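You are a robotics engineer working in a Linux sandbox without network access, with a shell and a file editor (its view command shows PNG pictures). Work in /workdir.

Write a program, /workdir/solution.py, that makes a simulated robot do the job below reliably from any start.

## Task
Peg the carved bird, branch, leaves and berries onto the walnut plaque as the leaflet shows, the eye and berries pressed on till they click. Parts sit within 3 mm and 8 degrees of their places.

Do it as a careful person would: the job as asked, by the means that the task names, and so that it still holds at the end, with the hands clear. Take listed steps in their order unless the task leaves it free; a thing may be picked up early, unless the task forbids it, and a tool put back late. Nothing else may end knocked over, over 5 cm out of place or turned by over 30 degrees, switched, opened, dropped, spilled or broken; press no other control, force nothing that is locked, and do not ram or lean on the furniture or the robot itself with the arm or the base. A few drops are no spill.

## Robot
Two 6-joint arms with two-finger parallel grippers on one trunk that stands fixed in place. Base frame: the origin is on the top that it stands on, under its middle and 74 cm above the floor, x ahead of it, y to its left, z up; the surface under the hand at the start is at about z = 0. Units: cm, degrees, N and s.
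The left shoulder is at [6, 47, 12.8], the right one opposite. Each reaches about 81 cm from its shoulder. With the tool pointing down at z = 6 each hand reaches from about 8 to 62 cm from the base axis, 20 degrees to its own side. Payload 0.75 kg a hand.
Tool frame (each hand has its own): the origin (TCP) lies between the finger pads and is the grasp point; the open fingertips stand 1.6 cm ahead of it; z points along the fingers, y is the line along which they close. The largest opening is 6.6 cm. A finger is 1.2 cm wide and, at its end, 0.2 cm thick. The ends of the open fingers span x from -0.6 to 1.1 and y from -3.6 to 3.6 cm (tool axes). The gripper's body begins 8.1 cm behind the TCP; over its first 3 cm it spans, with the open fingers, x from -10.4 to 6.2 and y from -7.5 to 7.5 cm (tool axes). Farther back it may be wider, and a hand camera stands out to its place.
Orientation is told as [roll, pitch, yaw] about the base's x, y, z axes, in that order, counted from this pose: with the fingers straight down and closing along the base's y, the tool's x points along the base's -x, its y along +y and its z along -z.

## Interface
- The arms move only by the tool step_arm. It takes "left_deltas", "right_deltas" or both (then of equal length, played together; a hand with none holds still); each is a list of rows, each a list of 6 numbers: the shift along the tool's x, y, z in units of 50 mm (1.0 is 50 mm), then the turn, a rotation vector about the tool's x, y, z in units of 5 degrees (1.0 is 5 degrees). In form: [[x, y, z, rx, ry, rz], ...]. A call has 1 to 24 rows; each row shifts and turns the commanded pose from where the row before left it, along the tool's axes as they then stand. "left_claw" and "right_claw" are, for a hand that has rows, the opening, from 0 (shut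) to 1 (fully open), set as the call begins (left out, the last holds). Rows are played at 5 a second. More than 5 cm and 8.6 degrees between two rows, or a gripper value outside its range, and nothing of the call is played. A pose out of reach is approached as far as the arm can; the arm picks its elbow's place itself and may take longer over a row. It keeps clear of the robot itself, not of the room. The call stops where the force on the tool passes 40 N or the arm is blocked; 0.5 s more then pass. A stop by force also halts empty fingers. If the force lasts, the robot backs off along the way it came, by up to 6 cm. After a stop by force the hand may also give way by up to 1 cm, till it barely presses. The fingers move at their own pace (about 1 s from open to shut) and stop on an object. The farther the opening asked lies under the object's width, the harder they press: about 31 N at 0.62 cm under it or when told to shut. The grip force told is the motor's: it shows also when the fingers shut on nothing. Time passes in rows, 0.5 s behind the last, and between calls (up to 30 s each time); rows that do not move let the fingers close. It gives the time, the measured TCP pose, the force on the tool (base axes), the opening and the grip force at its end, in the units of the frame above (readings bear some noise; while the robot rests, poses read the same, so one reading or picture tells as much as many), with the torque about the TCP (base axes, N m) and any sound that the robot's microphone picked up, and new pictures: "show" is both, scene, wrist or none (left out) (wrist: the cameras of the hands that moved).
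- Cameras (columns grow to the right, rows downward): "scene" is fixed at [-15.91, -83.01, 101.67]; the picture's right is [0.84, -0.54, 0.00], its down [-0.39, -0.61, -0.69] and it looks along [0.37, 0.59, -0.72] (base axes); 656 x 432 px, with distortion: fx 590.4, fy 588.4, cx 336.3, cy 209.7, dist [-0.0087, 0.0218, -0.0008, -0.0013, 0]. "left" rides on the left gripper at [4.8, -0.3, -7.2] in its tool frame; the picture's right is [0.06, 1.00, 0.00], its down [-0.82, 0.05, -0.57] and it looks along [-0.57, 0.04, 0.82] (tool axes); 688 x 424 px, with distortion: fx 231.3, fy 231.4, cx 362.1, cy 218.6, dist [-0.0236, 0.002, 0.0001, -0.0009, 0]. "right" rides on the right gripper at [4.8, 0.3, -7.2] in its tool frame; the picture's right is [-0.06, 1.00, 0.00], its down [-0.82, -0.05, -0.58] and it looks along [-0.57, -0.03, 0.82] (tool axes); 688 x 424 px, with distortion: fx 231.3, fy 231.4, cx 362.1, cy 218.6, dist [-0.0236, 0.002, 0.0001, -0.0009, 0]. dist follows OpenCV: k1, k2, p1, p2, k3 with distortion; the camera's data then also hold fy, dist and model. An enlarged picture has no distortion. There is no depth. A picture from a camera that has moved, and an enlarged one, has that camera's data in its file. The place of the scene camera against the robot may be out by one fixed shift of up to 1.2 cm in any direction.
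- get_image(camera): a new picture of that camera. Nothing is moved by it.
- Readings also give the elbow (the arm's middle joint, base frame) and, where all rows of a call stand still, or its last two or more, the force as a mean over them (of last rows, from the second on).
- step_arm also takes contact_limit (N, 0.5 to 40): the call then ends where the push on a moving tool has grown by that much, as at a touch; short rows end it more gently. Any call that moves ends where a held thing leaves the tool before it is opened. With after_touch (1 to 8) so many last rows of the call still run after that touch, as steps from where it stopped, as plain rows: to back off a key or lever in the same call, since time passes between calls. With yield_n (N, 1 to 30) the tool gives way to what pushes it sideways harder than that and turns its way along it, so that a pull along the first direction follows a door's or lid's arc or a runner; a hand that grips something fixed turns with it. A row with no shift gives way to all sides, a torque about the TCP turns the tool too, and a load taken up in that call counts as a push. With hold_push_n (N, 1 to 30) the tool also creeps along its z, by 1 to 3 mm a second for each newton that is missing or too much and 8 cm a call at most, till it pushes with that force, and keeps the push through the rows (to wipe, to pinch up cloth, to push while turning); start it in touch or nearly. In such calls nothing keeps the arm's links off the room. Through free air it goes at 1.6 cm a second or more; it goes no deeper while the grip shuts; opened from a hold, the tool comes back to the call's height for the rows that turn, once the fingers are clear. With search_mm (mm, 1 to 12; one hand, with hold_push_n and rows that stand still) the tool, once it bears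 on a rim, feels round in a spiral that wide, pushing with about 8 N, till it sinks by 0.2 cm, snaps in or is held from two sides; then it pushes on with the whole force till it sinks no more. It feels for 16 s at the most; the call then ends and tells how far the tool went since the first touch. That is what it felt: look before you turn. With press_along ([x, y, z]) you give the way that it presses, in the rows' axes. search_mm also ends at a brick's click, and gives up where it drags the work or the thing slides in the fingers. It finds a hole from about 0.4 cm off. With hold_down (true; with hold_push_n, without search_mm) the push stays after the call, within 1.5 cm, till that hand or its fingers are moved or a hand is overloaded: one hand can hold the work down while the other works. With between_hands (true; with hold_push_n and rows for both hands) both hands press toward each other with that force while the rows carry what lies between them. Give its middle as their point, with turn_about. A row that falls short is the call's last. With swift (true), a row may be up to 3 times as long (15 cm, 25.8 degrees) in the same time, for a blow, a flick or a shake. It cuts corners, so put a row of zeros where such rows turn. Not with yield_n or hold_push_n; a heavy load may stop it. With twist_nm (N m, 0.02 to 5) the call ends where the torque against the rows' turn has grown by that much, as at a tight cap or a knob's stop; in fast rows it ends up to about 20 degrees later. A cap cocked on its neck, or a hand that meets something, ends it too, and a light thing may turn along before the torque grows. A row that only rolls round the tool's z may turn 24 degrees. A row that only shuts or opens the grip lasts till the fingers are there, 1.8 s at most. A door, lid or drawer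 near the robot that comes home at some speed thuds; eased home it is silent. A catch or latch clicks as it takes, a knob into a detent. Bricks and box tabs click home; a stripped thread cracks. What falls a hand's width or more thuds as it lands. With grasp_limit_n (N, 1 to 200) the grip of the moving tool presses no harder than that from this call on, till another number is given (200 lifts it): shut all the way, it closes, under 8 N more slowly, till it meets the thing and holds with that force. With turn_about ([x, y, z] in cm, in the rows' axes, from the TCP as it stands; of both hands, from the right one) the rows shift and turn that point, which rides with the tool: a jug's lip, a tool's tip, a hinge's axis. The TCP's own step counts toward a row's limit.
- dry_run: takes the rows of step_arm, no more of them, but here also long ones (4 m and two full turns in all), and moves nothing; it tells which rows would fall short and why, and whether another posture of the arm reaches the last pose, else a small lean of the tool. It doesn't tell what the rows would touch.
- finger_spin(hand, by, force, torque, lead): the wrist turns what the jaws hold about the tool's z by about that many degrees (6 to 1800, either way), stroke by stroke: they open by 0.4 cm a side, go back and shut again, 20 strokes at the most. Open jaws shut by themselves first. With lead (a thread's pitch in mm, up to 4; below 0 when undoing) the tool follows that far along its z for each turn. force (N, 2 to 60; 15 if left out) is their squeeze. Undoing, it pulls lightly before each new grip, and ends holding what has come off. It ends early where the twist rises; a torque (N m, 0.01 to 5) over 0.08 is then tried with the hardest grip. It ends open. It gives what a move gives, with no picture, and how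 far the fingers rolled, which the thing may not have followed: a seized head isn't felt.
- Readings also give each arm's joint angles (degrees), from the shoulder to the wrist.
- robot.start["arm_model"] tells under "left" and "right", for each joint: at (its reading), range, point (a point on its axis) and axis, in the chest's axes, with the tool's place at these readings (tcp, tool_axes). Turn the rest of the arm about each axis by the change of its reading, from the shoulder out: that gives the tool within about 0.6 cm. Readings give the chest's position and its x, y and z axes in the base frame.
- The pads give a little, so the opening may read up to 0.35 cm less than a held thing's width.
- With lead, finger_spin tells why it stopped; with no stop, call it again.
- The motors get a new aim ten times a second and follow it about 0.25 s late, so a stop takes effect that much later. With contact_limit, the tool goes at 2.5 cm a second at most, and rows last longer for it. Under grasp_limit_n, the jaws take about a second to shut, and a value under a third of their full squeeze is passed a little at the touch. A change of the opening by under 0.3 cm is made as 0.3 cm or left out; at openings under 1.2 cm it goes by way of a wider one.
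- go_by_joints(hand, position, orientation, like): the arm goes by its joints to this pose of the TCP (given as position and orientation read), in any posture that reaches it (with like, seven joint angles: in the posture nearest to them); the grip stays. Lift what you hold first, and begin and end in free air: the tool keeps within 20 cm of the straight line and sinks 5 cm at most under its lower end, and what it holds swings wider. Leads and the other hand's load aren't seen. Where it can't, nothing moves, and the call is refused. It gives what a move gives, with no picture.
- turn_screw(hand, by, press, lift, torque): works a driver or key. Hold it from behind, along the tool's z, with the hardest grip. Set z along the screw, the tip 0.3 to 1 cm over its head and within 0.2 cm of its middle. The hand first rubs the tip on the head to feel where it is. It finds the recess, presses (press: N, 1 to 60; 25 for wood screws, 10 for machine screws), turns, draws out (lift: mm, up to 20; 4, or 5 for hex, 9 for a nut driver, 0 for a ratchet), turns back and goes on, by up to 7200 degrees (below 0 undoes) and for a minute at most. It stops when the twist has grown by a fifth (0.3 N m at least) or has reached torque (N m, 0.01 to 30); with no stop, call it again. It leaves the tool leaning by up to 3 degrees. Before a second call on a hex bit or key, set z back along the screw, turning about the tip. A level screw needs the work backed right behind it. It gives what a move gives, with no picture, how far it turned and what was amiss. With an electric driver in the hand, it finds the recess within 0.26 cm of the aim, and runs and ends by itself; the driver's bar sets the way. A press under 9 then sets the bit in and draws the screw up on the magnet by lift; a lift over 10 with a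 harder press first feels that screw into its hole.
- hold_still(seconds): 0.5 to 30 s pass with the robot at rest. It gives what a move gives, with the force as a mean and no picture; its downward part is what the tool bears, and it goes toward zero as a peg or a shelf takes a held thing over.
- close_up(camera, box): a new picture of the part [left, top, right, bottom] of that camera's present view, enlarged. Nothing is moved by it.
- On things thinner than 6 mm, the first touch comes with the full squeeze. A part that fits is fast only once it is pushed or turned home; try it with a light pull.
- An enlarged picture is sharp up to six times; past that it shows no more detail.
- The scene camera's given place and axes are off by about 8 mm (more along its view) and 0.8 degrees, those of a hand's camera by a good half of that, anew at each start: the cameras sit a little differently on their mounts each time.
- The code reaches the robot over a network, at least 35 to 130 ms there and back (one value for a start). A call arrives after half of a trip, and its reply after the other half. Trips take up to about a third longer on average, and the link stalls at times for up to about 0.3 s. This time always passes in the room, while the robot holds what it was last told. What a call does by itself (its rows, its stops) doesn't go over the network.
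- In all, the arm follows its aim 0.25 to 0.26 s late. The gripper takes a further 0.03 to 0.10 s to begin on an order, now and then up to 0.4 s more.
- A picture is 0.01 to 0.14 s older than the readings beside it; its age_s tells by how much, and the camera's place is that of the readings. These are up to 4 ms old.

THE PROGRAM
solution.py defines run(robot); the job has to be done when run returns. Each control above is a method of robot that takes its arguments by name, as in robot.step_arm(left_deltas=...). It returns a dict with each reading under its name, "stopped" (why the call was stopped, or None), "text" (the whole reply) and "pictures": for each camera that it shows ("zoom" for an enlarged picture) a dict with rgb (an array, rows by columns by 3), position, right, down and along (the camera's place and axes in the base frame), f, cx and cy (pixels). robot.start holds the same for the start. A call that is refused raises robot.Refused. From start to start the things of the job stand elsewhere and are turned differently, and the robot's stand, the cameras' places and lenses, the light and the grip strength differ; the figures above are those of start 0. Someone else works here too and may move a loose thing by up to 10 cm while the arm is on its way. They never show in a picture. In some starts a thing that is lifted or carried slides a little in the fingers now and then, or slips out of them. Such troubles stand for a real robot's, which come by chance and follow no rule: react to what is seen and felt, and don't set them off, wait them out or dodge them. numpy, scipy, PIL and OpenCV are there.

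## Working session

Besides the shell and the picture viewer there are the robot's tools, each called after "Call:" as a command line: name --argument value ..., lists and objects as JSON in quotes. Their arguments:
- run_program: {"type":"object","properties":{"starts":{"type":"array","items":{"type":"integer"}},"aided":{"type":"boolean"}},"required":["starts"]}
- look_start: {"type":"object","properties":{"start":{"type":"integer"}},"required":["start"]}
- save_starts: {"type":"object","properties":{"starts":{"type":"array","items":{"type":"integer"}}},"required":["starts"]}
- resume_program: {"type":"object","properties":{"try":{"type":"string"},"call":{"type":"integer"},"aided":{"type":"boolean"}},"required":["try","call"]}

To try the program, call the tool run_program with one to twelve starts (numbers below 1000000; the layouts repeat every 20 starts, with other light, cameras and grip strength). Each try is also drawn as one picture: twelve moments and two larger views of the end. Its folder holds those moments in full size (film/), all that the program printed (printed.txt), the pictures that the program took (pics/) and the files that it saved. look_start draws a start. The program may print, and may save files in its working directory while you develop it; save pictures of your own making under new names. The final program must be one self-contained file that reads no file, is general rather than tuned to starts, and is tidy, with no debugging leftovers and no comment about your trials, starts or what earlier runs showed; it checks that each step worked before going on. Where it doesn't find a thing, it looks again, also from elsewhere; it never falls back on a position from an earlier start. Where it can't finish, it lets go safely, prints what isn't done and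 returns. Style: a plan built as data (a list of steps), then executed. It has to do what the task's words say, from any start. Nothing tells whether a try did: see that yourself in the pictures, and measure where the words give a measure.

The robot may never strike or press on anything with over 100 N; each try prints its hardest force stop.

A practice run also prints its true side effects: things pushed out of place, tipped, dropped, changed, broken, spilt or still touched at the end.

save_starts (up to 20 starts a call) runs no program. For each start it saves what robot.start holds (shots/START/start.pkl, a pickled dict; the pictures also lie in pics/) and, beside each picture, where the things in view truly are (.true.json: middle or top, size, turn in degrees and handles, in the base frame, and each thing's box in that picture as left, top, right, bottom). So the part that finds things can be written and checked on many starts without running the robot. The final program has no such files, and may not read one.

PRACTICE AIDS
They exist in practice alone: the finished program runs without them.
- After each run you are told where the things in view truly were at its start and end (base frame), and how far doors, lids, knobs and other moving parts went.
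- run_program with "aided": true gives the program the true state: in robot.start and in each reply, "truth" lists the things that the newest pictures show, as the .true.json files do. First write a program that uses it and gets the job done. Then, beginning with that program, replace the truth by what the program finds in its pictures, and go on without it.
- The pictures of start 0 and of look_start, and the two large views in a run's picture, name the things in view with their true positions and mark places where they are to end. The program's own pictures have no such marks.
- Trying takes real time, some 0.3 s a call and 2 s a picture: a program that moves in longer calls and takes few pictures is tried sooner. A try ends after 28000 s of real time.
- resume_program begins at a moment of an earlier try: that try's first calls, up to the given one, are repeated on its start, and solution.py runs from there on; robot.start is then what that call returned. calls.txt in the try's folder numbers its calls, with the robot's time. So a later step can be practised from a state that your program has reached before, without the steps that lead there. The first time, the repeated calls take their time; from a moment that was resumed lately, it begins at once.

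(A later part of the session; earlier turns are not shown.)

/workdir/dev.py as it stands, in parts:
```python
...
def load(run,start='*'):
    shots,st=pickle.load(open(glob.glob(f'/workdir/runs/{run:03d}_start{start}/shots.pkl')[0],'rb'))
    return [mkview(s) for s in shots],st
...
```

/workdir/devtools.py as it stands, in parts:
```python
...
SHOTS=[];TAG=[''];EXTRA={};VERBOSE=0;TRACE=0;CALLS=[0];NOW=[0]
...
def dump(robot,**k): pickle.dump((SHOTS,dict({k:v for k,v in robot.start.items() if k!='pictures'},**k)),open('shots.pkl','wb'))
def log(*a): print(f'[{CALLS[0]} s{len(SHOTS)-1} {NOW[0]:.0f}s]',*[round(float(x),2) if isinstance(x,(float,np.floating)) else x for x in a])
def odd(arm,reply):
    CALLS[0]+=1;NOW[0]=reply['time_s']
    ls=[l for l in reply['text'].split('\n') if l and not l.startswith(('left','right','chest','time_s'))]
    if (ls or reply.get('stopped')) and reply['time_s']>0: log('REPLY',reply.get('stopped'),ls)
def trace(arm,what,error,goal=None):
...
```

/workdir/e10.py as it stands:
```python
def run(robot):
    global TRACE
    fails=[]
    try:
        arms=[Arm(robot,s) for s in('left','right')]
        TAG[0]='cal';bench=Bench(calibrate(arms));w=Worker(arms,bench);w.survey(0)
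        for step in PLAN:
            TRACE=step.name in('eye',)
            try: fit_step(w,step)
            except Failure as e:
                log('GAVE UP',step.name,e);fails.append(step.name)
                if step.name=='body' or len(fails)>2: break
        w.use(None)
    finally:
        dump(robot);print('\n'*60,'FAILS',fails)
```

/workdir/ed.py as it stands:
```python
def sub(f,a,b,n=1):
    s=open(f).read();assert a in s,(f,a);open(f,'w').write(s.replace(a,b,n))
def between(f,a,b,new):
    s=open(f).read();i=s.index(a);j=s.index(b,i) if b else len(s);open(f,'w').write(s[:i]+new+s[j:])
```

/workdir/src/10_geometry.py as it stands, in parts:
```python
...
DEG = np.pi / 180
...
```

Call:
run_program --starts '[10,12,9]'

```text
start 10: the program ran to its end; ended at 923 s after 889 calls; force stops 0; side effects: none; picture: runs/025_start10/film.png
truly, at the start (base frame, cm): carved branch middle [47.8, 1.9, 2.0], turned 76.0 degrees; carved bird body middle [30.2, 21.3, 2.4], turned -84.0 degrees; carved tail middle [20.5, 26.2, 2.0], turned -156.0 degrees; carved wing middle [46.0, 29.8, 1.9], turned 2.0 degrees; carved leaf middle [30.2, -21.0, 2.0], turned 139.0 degrees; carved leaf middle [20.5, -16.9, 2.0], turned 123.0 degrees; carved leaf middle [18.5, -10.3, 0.8], turned 130.0 degrees; carved leaf middle [18.7, -24.0, 0.8], turned -66.0 degrees; carved leaf middle [42.0, -19.5, 2.0], turned -30.0 degrees; eye bead middle [48.5, -7.2, 1.7], turned 41.0 degrees; wooden berry middle [46.8, -19.0, 2.0], turned -94.0 degrees; wooden berry middle [49.3, -30.7, 2.0], turned 169.0 degrees; wooden berry middle [37.6, -33.4, 2.0], turned -136.0 degrees; walnut plaque middle [32.7, 0.0, 2.6], turned -90.0 degrees; bird plaque project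 board middle [36.2, 0.0, 1.0], turned -90.0 degrees; leaflet middle [64.1, -2.2, 13.3], turned -91.0 degrees
truly, at the end (base frame, cm): carved branch middle [28.9, 5.6, 3.8], turned -90.0 degrees; carved bird body middle [35.7, 1.0, 4.2], turned -90.0 degrees; carved tail middle [28.4, -2.2, 3.8], turned -88.0 degrees; carved wing middle [34.2, -0.3, 5.3], turned -90.0 degrees; carved leaf middle [32.8, 8.1, 3.8], turned 70.0 degrees; carved leaf middle [33.8, -9.3, 3.8], turned -80.0 degrees; carved leaf middle [38.3, -6.1, 3.8], turned -40.0 degrees; carved leaf middle [27.8, -9.1, 3.8], turned -125.0 degrees; carved leaf middle [37.8, 8.6, 3.8], turned 40.0 degrees; eye bead middle [39.2, 1.9, 5.2], turned 54.0 degrees; wooden berry middle [26.0, 5.1, 3.8], turned 140.0 degrees; wooden berry middle [34.0, -4.6, 3.8], turned -112.0 degrees; wooden berry middle [30.6, -5.3, 3.8], turned -135.0 degrees; duster middle [28.5, -44.2, 1.9], its own corners [[37.2, -44.5, 0.1], [25.9, -50.6, 0.1], [28.7, -39.4, 0.1], [35.0, -42.8, 3.6]], 17% lying open; yellow plug middle [11.5, -65.3, 0.7], turned -90.0 degrees; yellow plug middle [11.5, -70.7, 0.7], turned -90.0 degrees
2 s147 814s] entered berry 1 (0, 0, 0) 0.68 [-0.5 -1.  -6.8] [ 1.2  4.5 11.7]
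[785 s148 816s] track berry 0.93 [ 0.6 -0.1  0.3]mm [-0.3 -3.9  0.5]deg
[786 s149 816s] plaque 0.9 [-1.6  1.1  1.3]mm [-0.2  0.2  0.4]deg
[792 s149 822s] entered berry 1 (0, 0, 0) 0.07 [-0.6 -0.2 -0.7] [ 4.8 12.  12.6]
[795 s149 824s] REPLY None ['heard: snap']
[795 s149 824s] pushed -0.12 [ 1.2  2.8 15. ] 1
[800 s150 830s] plaque 0.93 [-1.4  1.2  1.4]mm [-0.3  0.3  0.2]deg
[801 s151 830s] track berry 0.97 [0.3 0.3 0. ]mm [ 0.  -0.   0.2]deg
[801 s151 830s] DONE berry 1
[803 s152 835s] inspect 0.98 berry at [ 49.6 -30.8   1.9] yaw -0 tilt 0
[803 s152 835s] MOVE berry 2 0.0 right final [ 3.6  0.  19. ]mm [  0. 180.   0.]deg 2.8
[805 s153 840s] track berry 0.96 [0.3 0.2 0. ]mm [-0.  -0.   0.8]deg
[817 s153 851s] gripped 1.48 of 1.6 [ 0.8 -0.7  2.3]mm [ 0.2  0.9 -0.4]deg
[819 s154 853s] track berry 0.88 [-0.6 -0.1 -0.1]mm [-0. -0. -3.]deg
[821 s155 857s] track berry 0.87 [ 0.4  0.  -0.9]mm [-0.   0.3 -0.1]deg
[822 s156 857s] plaque 0.97 [-1.   1.2  0.3]mm [0.6 0.  0.1]deg
[824 s157 859s] track berry 0.83 [-0. -0.  0.]mm [-0.   0.   0.3]deg
[825 s158 859s] plaque 0.95 [-1.1  0.8  0.1]mm [ 0.5 -0.   0.1]deg
[845 s158 876s] REPLY None ['heard: snap']
[845 s158 876s] entered berry 2 (0, 0, 0) -0.06 [0.9 0.3 0.6] [ 4.5  8.4 15.6]
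[850 s159 881s] plaque 0.9 [-0.4  0.4  0.2]mm [ 0.4  0.1 -0.1]deg
[851 s160 881s] track berry 0.9 [-0.2  0.1  0.6]mm [ 0.  -0.  -0.7]deg
[851 s160 881s] DONE berry 2
[853 s161 885s] inspect 0.99 berry at [ 37.9 -33.4   2. ] yaw -0 tilt 0
[853 s161 885s] MOVE berry 3 0.0 right final [ 3.6  0.  19. ]mm [  0. 180.   0.]deg 2.8
[855 s162 887s] track berry 0.97 [-0.3  0.2 -0.5]mm [-0.  -0.   0.5]deg
[863 s162 895s] gripped 1.48 of 1.6 [0.3 0.4 0.2]mm [-0.1  0.5 -0.4]deg
[865 s163 897s] track berry 0.88 [-0.4 -0.1 -0.2]mm [-0.  -0.  -3.9]deg
[867 s164 900s] track berry 0.96 [ 0.   0.  -0.1]mm [ 0.  -0.   0.5]deg
[868 s165 900s] plaque 0.81 [-0.6  0.1  0.5]mm [-0.   0.   0.1]deg
[870 s166 902s] track berry 0.9 [ 0.1  0.  -0.1]mm [ 0.  -0.   0.7]deg
[871 s167 902s] plaque 0.76 [-1.   0.4  0.4]mm [-0.1  0.2  0.3]deg
[884 s167 913s] REPLY None ['heard: snap']
[884 s167 913s] entered berry 3 (0, 0, 0) 0.12 [-0.3 -0.8 -1.2] [ 2.   3.6 11.2]
[889 s168 918s] plaque 0.79 [-1.3  0.9  0.5]mm [-0.1  0.1  0.3]deg
[890 s169 918s] track berry 0.9 [-0.2  0.2  0.9]mm [-0.  -0.   0.2]deg
[890 s169 918s] DONE berry 3




























































 FAILS []

start 12: the program ran to its end; ended at 1195 s after 1123 calls; force stops 0; side effects: none; picture: runs/025_start12/film.png
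truly, at the start (base frame, cm): carved branch middle [49.1, -19.2, 2.0], turned -85.0 degrees; carved bird body middle [28.0, 21.4, 2.4], turned -171.0 degrees; carved tail middle [30.7, 31.8, 2.0], turned -15.0 degrees; carved wing middle [47.7, 35.1, 1.9], turned -13.0 degrees; carved leaf middle [18.8, -9.3, 0.8], turned -85.0 degrees; carved leaf middle [24.7, -29.5, 2.0], turned -98.0 degrees; carved leaf middle [15.8, -24.2, 0.8], turned 50.0 degrees; carved leaf middle [23.7, -17.3, 2.0], turned -121.0 degrees; carved leaf middle [32.8, -20.8, 2.0], turned 28.0 degrees; eye bead middle [38.1, 19.0, 1.7], turned 167.0 degrees; wooden berry middle [47.0, -6.6, 2.0], turned -108.0 degrees; wooden berry middle [45.6, -33.1, 2.0], turned -56.0 degrees; wooden berry middle [33.0, -26.8, 2.0], turned 85.0 degrees; walnut plaque middle [32.7, 0.0, 2.6], turned -90.0 degrees; bird plaque project board middle [36.2, 0.0, 1.0], turned -90.0 degrees; leaflet middle [63.9, -0.1, 13.3], turned -89.0 degrees
truly, at the end (base frame, cm): carved branch middle [29.0, 5.6, 3.8], turned -90.0 degrees; carved bird body middle [35.6, 1.0, 4.2], turned -91.0 degrees; carved tail middle [28.4, -2.3, 3.8], turned -90.0 degrees; carved wing middle [34.2, -0.2, 5.3], turned -91.0 degrees; carved leaf middle [33.8, -9.3, 3.8], turned -80.0 degrees; carved leaf middle [38.2, -6.1, 3.8], turned -40.0 degrees; carved leaf middle [27.1, -21.0, 2.3], turned 44.0 degrees; carved leaf middle [32.8, 8.1, 3.8], turned 70.0 degrees; carved leaf middle [37.8, 8.5, 3.8], turned 40.0 degrees; eye bead middle [39.1, 1.8, 5.1], turned 74.0 degrees; wooden berry middle [30.6, -5.3, 3.8], turned -141.0 degrees; wooden berry middle [34.0, -4.6, 3.8], turned 24.0 degrees; wooden berry middle [26.0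, 5.1, 3.8], turned -3.0 degrees; duster middle [28.5, -44.2, 1.9], its own corners [[37.2, -44.5, 0.1], [25.9, -50.6, 0.1], [28.7, -39.4, 0.1], [34.9, -42.9, 3.6]], 17% lying open; yellow plug middle [11.5, -65.3, 0.7], turned -90.0 degrees; yellow plug middle [11.5, -70.7, 0.7], turned -90.0 degrees

[1006 s219 1080s] plaque 0.92 [-0.4  0.9  0.6]mm [-0.1  0.   0.2]deg
[1007 s220 1080s] track berry 0.98 [0.4 0.1 0.1]mm [ 0.  -0.  -0.8]deg
[1007 s220 1080s] DONE berry 1
[1009 s221 1086s] inspect 0.98 berry at [ 45.9 -32.8   2. ] yaw -1 tilt 0
[1009 s221 1086s] MOVE berry 2 0.0 right final [ 3.6  0.  19. ]mm [  0. 180.   0.]deg 2.8
[1011 s222 1090s] track berry 0.9 [-0.2  0.2  0.1]mm [-0.  -0.  -0.6]deg
[1022 s222 1101s] gripped 1.49 of 1.6 [-0.  -0.4 -0.3]mm [0.1 0.6 0.2]deg
[1024 s223 1103s] track berry 0.94 [-0.1  0.1 -0.6]mm [-0.  -0.3 -0.7]deg
[1026 s224 1106s] track berry 0.85 [ 0. -0. -0.]mm [-0.  -0.  -1.2]deg
[1027 s225 1106s] plaque 0.9 [0.3 0.5 0.3]mm [-0.   0.2  0.3]deg
[1029 s226 1108s] track berry 0.83 [-0. -0. -0.]mm [-0.   0.  -2.2]deg
[1030 s227 1108s] plaque 0.84 [0.  0.6 0.5]mm [0.  0.2 0.3]deg
[1039 s227 1115s] entered berry 2 (0, 0, 0) 0.15 [-0.2 -1.6 -1.5] [ 2.2  5.7 17.5]
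[1041 s227 1117s] REPLY None ['heard: snap']
[1041 s227 1117s] pushed -0.23 [ 1.6  5.4 18.5] 1
[1046 s228 1123s] plaque 0.87 [-0.1  1.1  0. ]mm [0.  0.1 0.2]deg
[1047 s229 1123s] track berry 0.96 [-0.   0.3  0.8]mm [-0.  -0.  -1.5]deg
[1047 s229 1123s] DONE berry 2
[1049 s230 1126s] inspect 0.99 berry at [47.2 -6.2  2. ] yaw 0 tilt 0
[1049 s230 1126s] MOVE berry 3 0.21 right final [ 1.1  0.  20.3]mm [  0. 170.   0.]deg 2.8
[1051 s231 1131s] track berry 0.96 [-0.4  0.3 -0.5]mm [-0.  -0.   0.4]deg
[1065 s231 1144s] gripped 1.49 of 1.6 [-1.4  0.3 -5.1]mm [-0.1 -0.7  0.2]deg
[1067 s232 1146s] track berry 0.92 [ 0.9 -0.   0.3]mm [-0.  -0.   0.1]deg
[1069 s233 1148s] track berry 0.96 [-0.1 -0.   0.1]mm [-0.3 -0.   1.6]deg
[1070 s234 1148s] plaque 0.77 [-0.7  0.7  0.1]mm [-0.   0.   0.3]deg
[1072 s235 1150s] track berry 0.97 [-0.   0.   0.1]mm [ 0.  -0.  -0.2]deg
[1073 s236 1150s] plaque 0.75 [-0.6  0.3  0.3]mm [-0.1  0.1  0.3]deg
[1086 s236 1160s] entered berry 3 (0, 0, 0) 0.7 [-0.2 -0.7 -7. ] [ 2.9  5.8 11.8]
[1089 s237 1163s] track berry 0.94 [-0.  -0.1  0.1]mm [-0.2 -0.   1.1]deg
[1090 s238 1163s] plaque 0.74 [0.2 0.  0.2]mm [-0.   0.   0.1]deg
[1115 s238 1183s] entered berry 3 (0, 0, 0) 0.07 [-0.2 -0.4 -0.7] [ 0.1  0.7 14.1]
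[1118 s238 1185s] REPLY None ['heard: snap']
[1118 s238 1185s] pushed -0.07 [-0.7  0.6 19.9] 1
[1123 s239 1191s] plaque 0.84 [-1.   0.8  0.3]mm [-0.   0.   0.1]deg
[1124 s240 1191s] track berry 0.96 [-0.2  0.1  0.4]mm [-0.  -0.   0.1]deg
[1124 s240 1191s] DONE berry 3




























































 FAILS ['leaf 5']

start 9: the program ran to its end; ended at 680 s after 646 calls; force stops 0; side effects: none; picture: runs/025_start9/film.png
truly, at the start (base frame, cm): carved branch middle [47.4, 1.1, 2.0], turned -98.0 degrees; carved bird body middle [27.3, 21.3, 2.4], turned -107.0 degrees; carved tail middle [17.7, 31.6, 0.8], turned 27.0 degrees; carved wing middle [49.4, 22.3, 1.9], turned -61.0 degrees; carved leaf middle [18.0, -4.8, 1.4], turned 33.0 degrees; carved leaf middle [15.4, -15.7, 0.8], turned -125.0 degrees; carved leaf middle [24.9, -30.4, 2.0], turned -84.0 degrees; carved leaf middle [24.7, -17.4, 2.0], turned -130.0 degrees; carved leaf middle [39.7, -17.7, 2.0], turned -117.0 degrees; eye bead middle [37.4, 16.7, 1.7], turned 13.0 degrees; wooden berry middle [45.6, -11.2, 2.0], turned -138.0 degrees; wooden berry middle [42.1, -34.9, 2.0], turned -116.0 degrees; wooden berry middle [50.5, -29.3, 2.0], turned -30.0 degrees; walnut plaque middle [32.7, 0.0, 2.6], turned -90.0 degrees; bird plaque project board middle [36.2, 0.0, 1.0], turned -90.0 degrees; leaflet middle [64.1, 0.9, 13.3], turned -91.0 degrees
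truly, at the end (base frame, cm): carved branch middle [29.0, 5.6, 3.8], turned -90.0 degrees; carved bird body middle [35.7, 1.0, 4.2], turned -90.0 degrees; carved tail middle [17.7, 31.6, 0.8], turned 27.0 degrees; carved wing middle [34.2, -0.3, 5.3], turned -90.0 degrees; carved leaf middle [27.8, -9.1, 3.8], turned -125.0 degrees; carved leaf middle [33.8, -9.3, 3.8], turned -80.0 degrees; carved leaf middle [38.2, -6.2, 3.8], turned -40.0 degrees; carved leaf middle [37.8, 8.6, 3.8], turned 40.0 degrees; carved leaf middle [32.8, 8.2, 3.8], turned 70.0 degrees; eye bead middle [39.1, 1.8, 5.1], turned -66.0 degrees; wooden berry middle [26.0, 5.1, 3.8], turned 139.0 degrees; wooden berry middle [30.6, -5.3, 3.8], turned -108.0 degrees; wooden berry middle [34.0, -4.6, 3.8], turned 39.0 degrees; duster middle [28.5, -44.2, 1.9], its own corners [[37.2, -44.5, 0.1], [25.9, -50.6, 0.1], [28.7, -39.4, 0.1], [35.0, -42.8, 3.6]], 17% lying open; yellow plug middle [11.5, -65.3, 0.7], turned -90.0 degrees; yellow plug middle [11.5, -70.7, 0.7], turned -90.0 degrees
 s135 658s] track berry 0.92 [ 0.  0. -0.]mm [-0.  -0.  -1.5]deg
[626 s136 658s] plaque 0.85 [-1.3  0.8  0.7]mm [ 0.1  0.  -0.1]deg
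[627 s136 659s] REPLY None ['hardest press of base, trunk or arm so far: 48 N', 'stops so far: 4']
[628 s136 660s] REPLY None ['hardest press of base, trunk or arm so far: 48 N', 'stops so far: 4']
[629 s136 661s] REPLY None ['hardest press of base, trunk or arm so far: 48 N', 'stops so far: 4']
[630 s136 661s] REPLY None ['hardest press of base, trunk or arm so far: 48 N', 'stops so far: 4']
[631 s136 662s] REPLY None ['hardest press of base, trunk or arm so far: 48 N', 'stops so far: 4']
[632 s136 663s] REPLY None ['hardest press of base, trunk or arm so far: 48 N', 'stops so far: 4']
[633 s136 664s] REPLY None ['hardest press of base, trunk or arm so far: 48 N', 'stops so far: 4']
[634 s136 664s] REPLY None ['hardest press of base, trunk or arm so far: 48 N', 'stops so far: 4']
[635 s136 665s] REPLY None ['hardest press of base, trunk or arm so far: 48 N', 'stops so far: 4']
[636 s136 666s] REPLY None ['hardest press of base, trunk or arm so far: 48 N', 'stops so far: 4']
[637 s136 667s] REPLY None ['hardest press of base, trunk or arm so far: 48 N', 'stops so far: 4']
[638 s136 668s] REPLY None ['hardest press of base, trunk or arm so far: 48 N', 'stops so far: 4']
[639 s136 668s] REPLY None ['hardest press of base, trunk or arm so far: 48 N', 'stops so far: 4']
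[640 s136 669s] REPLY None ['hardest press of base, trunk or arm so far: 48 N', 'stops so far: 4']
[640 s136 669s] entered berry 3 (0, 0, 0) 0.09 [-0.1 -0.4 -0.9] [ 1.3  1.2 17.6]
[641 s136 670s] REPLY None ['heard: snap', 'hardest press of base, trunk or arm so far: 48 N', 'stops so far: 4']
[641 s136 670s] pushed -0.06 [-0.4 -2.6 17. ] 1
[642 s136 671s] REPLY None ['hardest press of base, trunk or arm so far: 48 N', 'stops so far: 4']
[643 s136 672s] REPLY None ['hardest press of base, trunk or arm so far: 48 N', 'stops so far: 4']
[644 s136 674s] REPLY None ['hardest press of base, trunk or arm so far: 48 N', 'stops so far: 4']
[645 s136 676s] REPLY None ['hardest press of base, trunk or arm so far: 48 N', 'stops so far: 4']
[646 s137 676s] plaque 0.86 [-0.9  1.   0.4]mm [-0.  -0.1 -0. ]deg
[647 s138 676s] track berry 0.95 [-0.2  0.2  0.7]mm [ 0.   0.  -0.6]deg
[647 s138 676s] DONE berry 3
[648 s138 680s] REPLY None ['hardest press of base, trunk or arm so far: 48 N', 'stops so far: 4']




























































 FAILS ['tail']
```

```bash
cd /workdir; grep -v "steer" runs/025_start9/printed.txt | sed "s/, 'hardest.*//" | grep -v "REPLY None \['hardest" | awk '/DONE branch/,/GAVE UP/' | cut -c1-190; grep -m3 -n hardest runs/025_start9/printed.txt | cut -c1-400; echo; grep -v "steer" runs/025_start12/printed.txt | awk '/DONE leaf 4/,/GAVE UP/' | cut -c1-160 | head -70
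```

```text
[126 s36 164s] DONE branch
[127 s36 166s] REPLY stopped in row 10 (left hand): the arm was blocked (upper arm on something outside); the commanded pose is now the measured one ['the left upper arm leant on something, 
[127 s36 166s] SETBACK the arm was stopped
[128 s36 168s] REPLY stopped in row 5 (left hand): the arm was blocked (upper arm on something outside); the commanded pose is now the measured one ['the left upper arm leant on something, u
[128 s36 168s] RECOVER FAILED the arm was stopped
[129 s36 170s] REPLY stopped in row 5 (left hand): the arm was blocked (upper arm on something outside); the commanded pose is now the measured one ['the left upper arm leant on something, u
[129 s36 170s] RECOVER FAILED the arm was stopped
[130 s36 171s] REPLY stopped in row 5 (left hand): the arm was blocked (upper arm on something outside); the commanded pose is now the measured one ['the left upper arm leant on something, u
[130 s36 171s] RECOVER FAILED the arm was stopped
[130 s36 171s] GAVE UP tail the hand cannot get clear
20:[127 s36 166s] REPLY stopped in row 10 (left hand): the arm was blocked (upper arm on something outside); the commanded pose is now the measured one ['the left upper arm leant on something, up to 52 N', 'hardest press of base, trunk or arm so far: 45 N', 'stops so far: 1', 'stopped in row 10 (left hand): the arm was blocked (upper arm on something outside); the commanded pose is now the measure
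22:[128 s36 168s] REPLY stopped in row 5 (left hand): the arm was blocked (upper arm on something outside); the commanded pose is now the measured one ['the left upper arm leant on something, up to 45 N', 'hardest press of base, trunk or arm so far: 45 N', 'stops so far: 2', 'stopped in row 5 (left hand): the arm was blocked (upper arm on something outside); the commanded pose is now the measured 
24:[129 s36 170s] REPLY stopped in row 5 (left hand): the arm was blocked (upper arm on something outside); the commanded pose is now the measured one ['the left upper arm leant on something, up to 48 N', 'hardest press of base, trunk or arm so far: 48 N', 'stops so far: 3', 'stopped in row 5 (left hand): the arm was blocked (upper arm on something outside); the commanded pose is now the measured 

[819 s152 871s] DONE leaf 4
[840 s162 895s] survey 0 [-21.  22.] 131 berry 33,-26 0.81; berry 47,-6 0.76; berry 46,-33 0.73; leaf 27,-21 0.57
[843 s163 900s] inspect 0.49 leaf at [ 27.1 -20.8   2.7] yaw -137 tilt 90
[845 s164 902s] inspect 0.52 leaf at [ 27.2 -20.8   2.4] yaw 43 tilt 84
[878 s180 937s] survey 1 [-21.  22.] 131 berry 46,-33 0.81; berry 47,-6 0.80; berry 33,-27 0.78; leaf 27,-21 0.66; leaf 33,-9 0.34; leaf 37,8 0.27; leaf 32,9 0.
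[881 s181 942s] inspect 0.48 leaf at [ 27.1 -20.8   2.8] yaw -136 tilt 90
[883 s182 944s] inspect 0.5 leaf at [ 27.1 -20.8   2.7] yaw -137 tilt 86
[885 s183 947s] inspect 0 False
[888 s184 953s] inspect 0 False
[890 s185 955s] inspect 0 False
[927 s203 995s] survey 2 [-21.  22.] 131 berry 33,-27 0.83; berry 46,-33 0.83; berry 47,-6 0.77; leaf 27,-21 0.67; leaf 39,-5 0.47; leaf 33,9 0.46; leaf 33,-9 0
[929 s204 998s] inspect 0.48 leaf at [ 27.3 -20.6   2.8] yaw -136 tilt 90
[931 s205 1000s] inspect 0.53 leaf at [ 27.1 -20.8   2.7] yaw -136 tilt 89
[933 s206 1004s] inspect 0 False
[936 s207 1010s] inspect 0 False
[939 s208 1016s] inspect 0 False
[942 s209 1022s] inspect 0 False
[942 s209 1022s] GAVE UP leaf 5 no loose leaf was found
```

```bash
cd /workdir && python3 - <<'E'
from ed import *
s=open('devtools.py').read()
s=s.replace("def log(*a): print(f'[{CALLS[0]} s{len(SHOTS)-1} {NOW[0]:.0f}s]',*[round(float(x),2) if isinstance(x,(float,np.floating)) else x for x in a])","LOG=open('log.txt','w')\ndef log(*a): print(f'[{CALLS[0]} s{len(SHOTS)-1} {NOW[0]:.0f}s]',*[round(float(x),2) if isinstance(x,(float,np.floating)) else x for x in a],file=LOG,flush=True)")
s=s.replace("('left','right','chest','time_s')","('left','right','chest','time_s','hardest','stops so','stopped in')")
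s=s.replace("log('REPLY',reply.get('stopped'),ls)","log('REPLY',reply.get('stopped'),ls,np.round(arm.q/DEG) if reply.get('stopped') else '')")
open('devtools.py','w').write(s)
sub('e10.py',"print('\\n'*60,'FAILS',fails)","print('FAILS',fails)")
E
sed -n '126,131p' runs/025_start9/calls.txt | cut -c1-150; ls runs/025_start9/film; grep -v steer runs/025_start12/printed.txt | grep -n -A14 "tilt 1[78][0-9]" | head -40 | cut -c1-150; python3 - <<'E'
from dev import *
vs,st=load(25,9)
print(st['arm_model']['left'])
for i in (36,37): print(np.round(vs[i].s['q']/DEG))
E
```

```text
126 167.9 s step_arm
127 169.7 s step_arm
128 171.2 s step_arm
129 172.8 s step_arm
130 172.9 s close_up
131 176.8 s step_arm
00_0s.png
01_29s.png
02_74s.png
03_102s.png
04_128s.png
05_159s.png
06_218s.png
07_277s.png
08_349s.png
09_432s.png
10_593s.png
11_680s.png
141:[614 s118 631s] inspect 1.2 leaf at [ 16.  -24.    0.8] yaw 50 tilt 180
142-[614 s118 631s] MOVE leaf 4 1.89 right leaf at [ 27.5 -21.9   2.4] yaw 0 tilt 100 [ 0.   5.3 -5.8]mm [ 31.3 -31.3  86. ]deg 6.11
143-[617 s119 638s] track leaf 0.87 [-0.5  0.1 -0.1]mm [-0. -0. -0.]deg
144-[630 s119 650s] gripped 4.79 of 4.91 [-0.7  0.1  0.3]mm [ 0.3 -0.1  0.3]deg
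145-[632 s120 652s] track leaf 0.62 [ 0.  -0.5 -0.2]mm [ 0.  -0.1  0.1]deg
146-[632 s120 652s] slid? 0.52 [-0.1 -1.2  0.1]mm [ 0.3 -0.1 -0.3]deg
147-[634 s121 658s] track leaf 0.83 [-0.  0.  0.]mm [ 0. -0.  0.]deg
148-[639 s121 663s] set down 0.08 [-12.3 -17.7   9.7]
149-[645 s122 669s] inspect 0.56 leaf at [ 27.7 -21.8   2.7] yaw -0 tilt 87
150-[647 s123 671s] inspect 0.61 leaf at [ 27.7 -21.8   2.6] yaw -0 tilt 86
151-[647 s123 671s] MOVE leaf 4 3.83 right leaf at [ 27.5 -21.1   2.1] yaw 0 tilt 10 [  0.  -10.4  19.4]mm [-97.5  97.5  45.5]deg 6.11
152-[649 s124 674s] track leaf 0.46 [0.9 1.5 0.2]mm [-3.8  0.7  0.6]deg
153-[659 s124 684s] gripped 4.75 of 4.91 [-0.  -1.1 -0.1]mm [ 0.6 -0.2  0.9]deg
154-[661 s125 686s] track leaf 0.54 [ 1.6  6.6 -1.5]mm [ 3.4  1.  -0.9]deg
155-[661 s125 686s] slid? 0.49 [-0.2  2.1 -0.4]mm [-0.2  2.1  2.2]deg
--
160:[676 s127 709s] inspect 1.2 leaf at [ 27.3 -21.7   2.1] yaw -2 tilt 180
161-[676 s127 709s] MOVE leaf 4 1.89 right leaf at [ 27.5 -21.9   2.4] yaw 0 tilt 100 [ 0.   5.3 -5.8]mm [ 31.3 -31.3  86. ]deg 6.11
162-[678 s128 713s] track leaf 0.85 [-0.2  0.5  0.9]mm [ 0.  -0.  -0.1]deg
163-[691 s128 725s] gripped 4.79 of 4.91 [0.2 0.2 0.3]mm [ 0.3 -0.1  0.3]deg
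164-[693 s129 727s] track leaf 0.79 [ 0.  -0.1 -0.1]mm [ 0.1 -0.   0. ]deg
165-[695 s130 732s] track leaf 0.83 [ 0.  -0.1  0.1]mm [-0.   0.  -0.1]deg
166-[699 s130 736s] set down 0.08 [-2.8  0.8  8.5]
167-[705 s131 743s] inspect 0.58 leaf at [ 27.7 -21.7   2.7] yaw 0 tilt 86
168-[707 s132 746s] inspect 0.6 leaf at [ 27.7 -21.8   2.6] yaw -0 tilt 86
169-[707 s132 746s] MOVE leaf 4 3.84 right leaf at [ 27.5 -21.1   2.1] yaw 0 tilt 10 [  0.  -10.4  19.4]mm [-97.5  97.5  45.5]deg 6.11
170-[709 s133 749s] track leaf 0.45 [0.7 1.7 0.6]mm [-3.5  0.6 -0.4]deg
171-[722 s133 761s] gripped 4.75 of 4.91 [-0.1 -0.6  0.2]mm [ 0.5 -0.   0.1]deg
172-[724 s134 763s] track leaf 0.37 [ 2.3 -0.2 -0.3]mm [-0.   2.2 -1.9]deg
173-[724 s134 763s] slid? 0.5 [ 1.7  3.3 -1. ]mm [ 0.1  3.9 12. ]deg
174-[724 s134 763s] SETBACK the part was not seen between the fingers
{'at': [52.08, 19.54, 0.0, 58.2, 0.07, 103.01, 52.02], 'range': [[-175.0, 175.0], [-104.0, 70.0], [0.0, 0.0], [2.0, 178.0], [-175.0, 175.0], [-105.0, 126.0], [-175.0, 175.0]], 'point': [[6.0, 47.0, -4.8], [6.0, 47.0, 0.0], [6.0, 47.0, 0.0], [15.62, 34.66, 26.28], [27.63, 19.24, 30.53], [33.63, 11.53, 32.65], [33.54, 11.63, 22.18]], 'axis': [[0.0, 0.0, -1.0], [0.7889, 0.6146, 0.0], [0.0, 0.0, 0.0], [0.7889, 0.6146, 0.0], [-0.6006, 0.7709, -0.2123], [0.789, 0.6144, -0.0012], [0.009, -0.0096, 0.9999]], 'slides': [False, False, False, False, False, False, False], 'tcp': [33.46, 11.72, 12.68], 'tool_axes': [[-1.0, 0.0005, 0.0082], [0.0006, 1.0, 0.0096], [-0.0082, 0.0096, -0.9999]]}
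[ 57.  16. 100.  12.  46. 150.]
[ 44. -15. 125.   5.  62. 152.]
```

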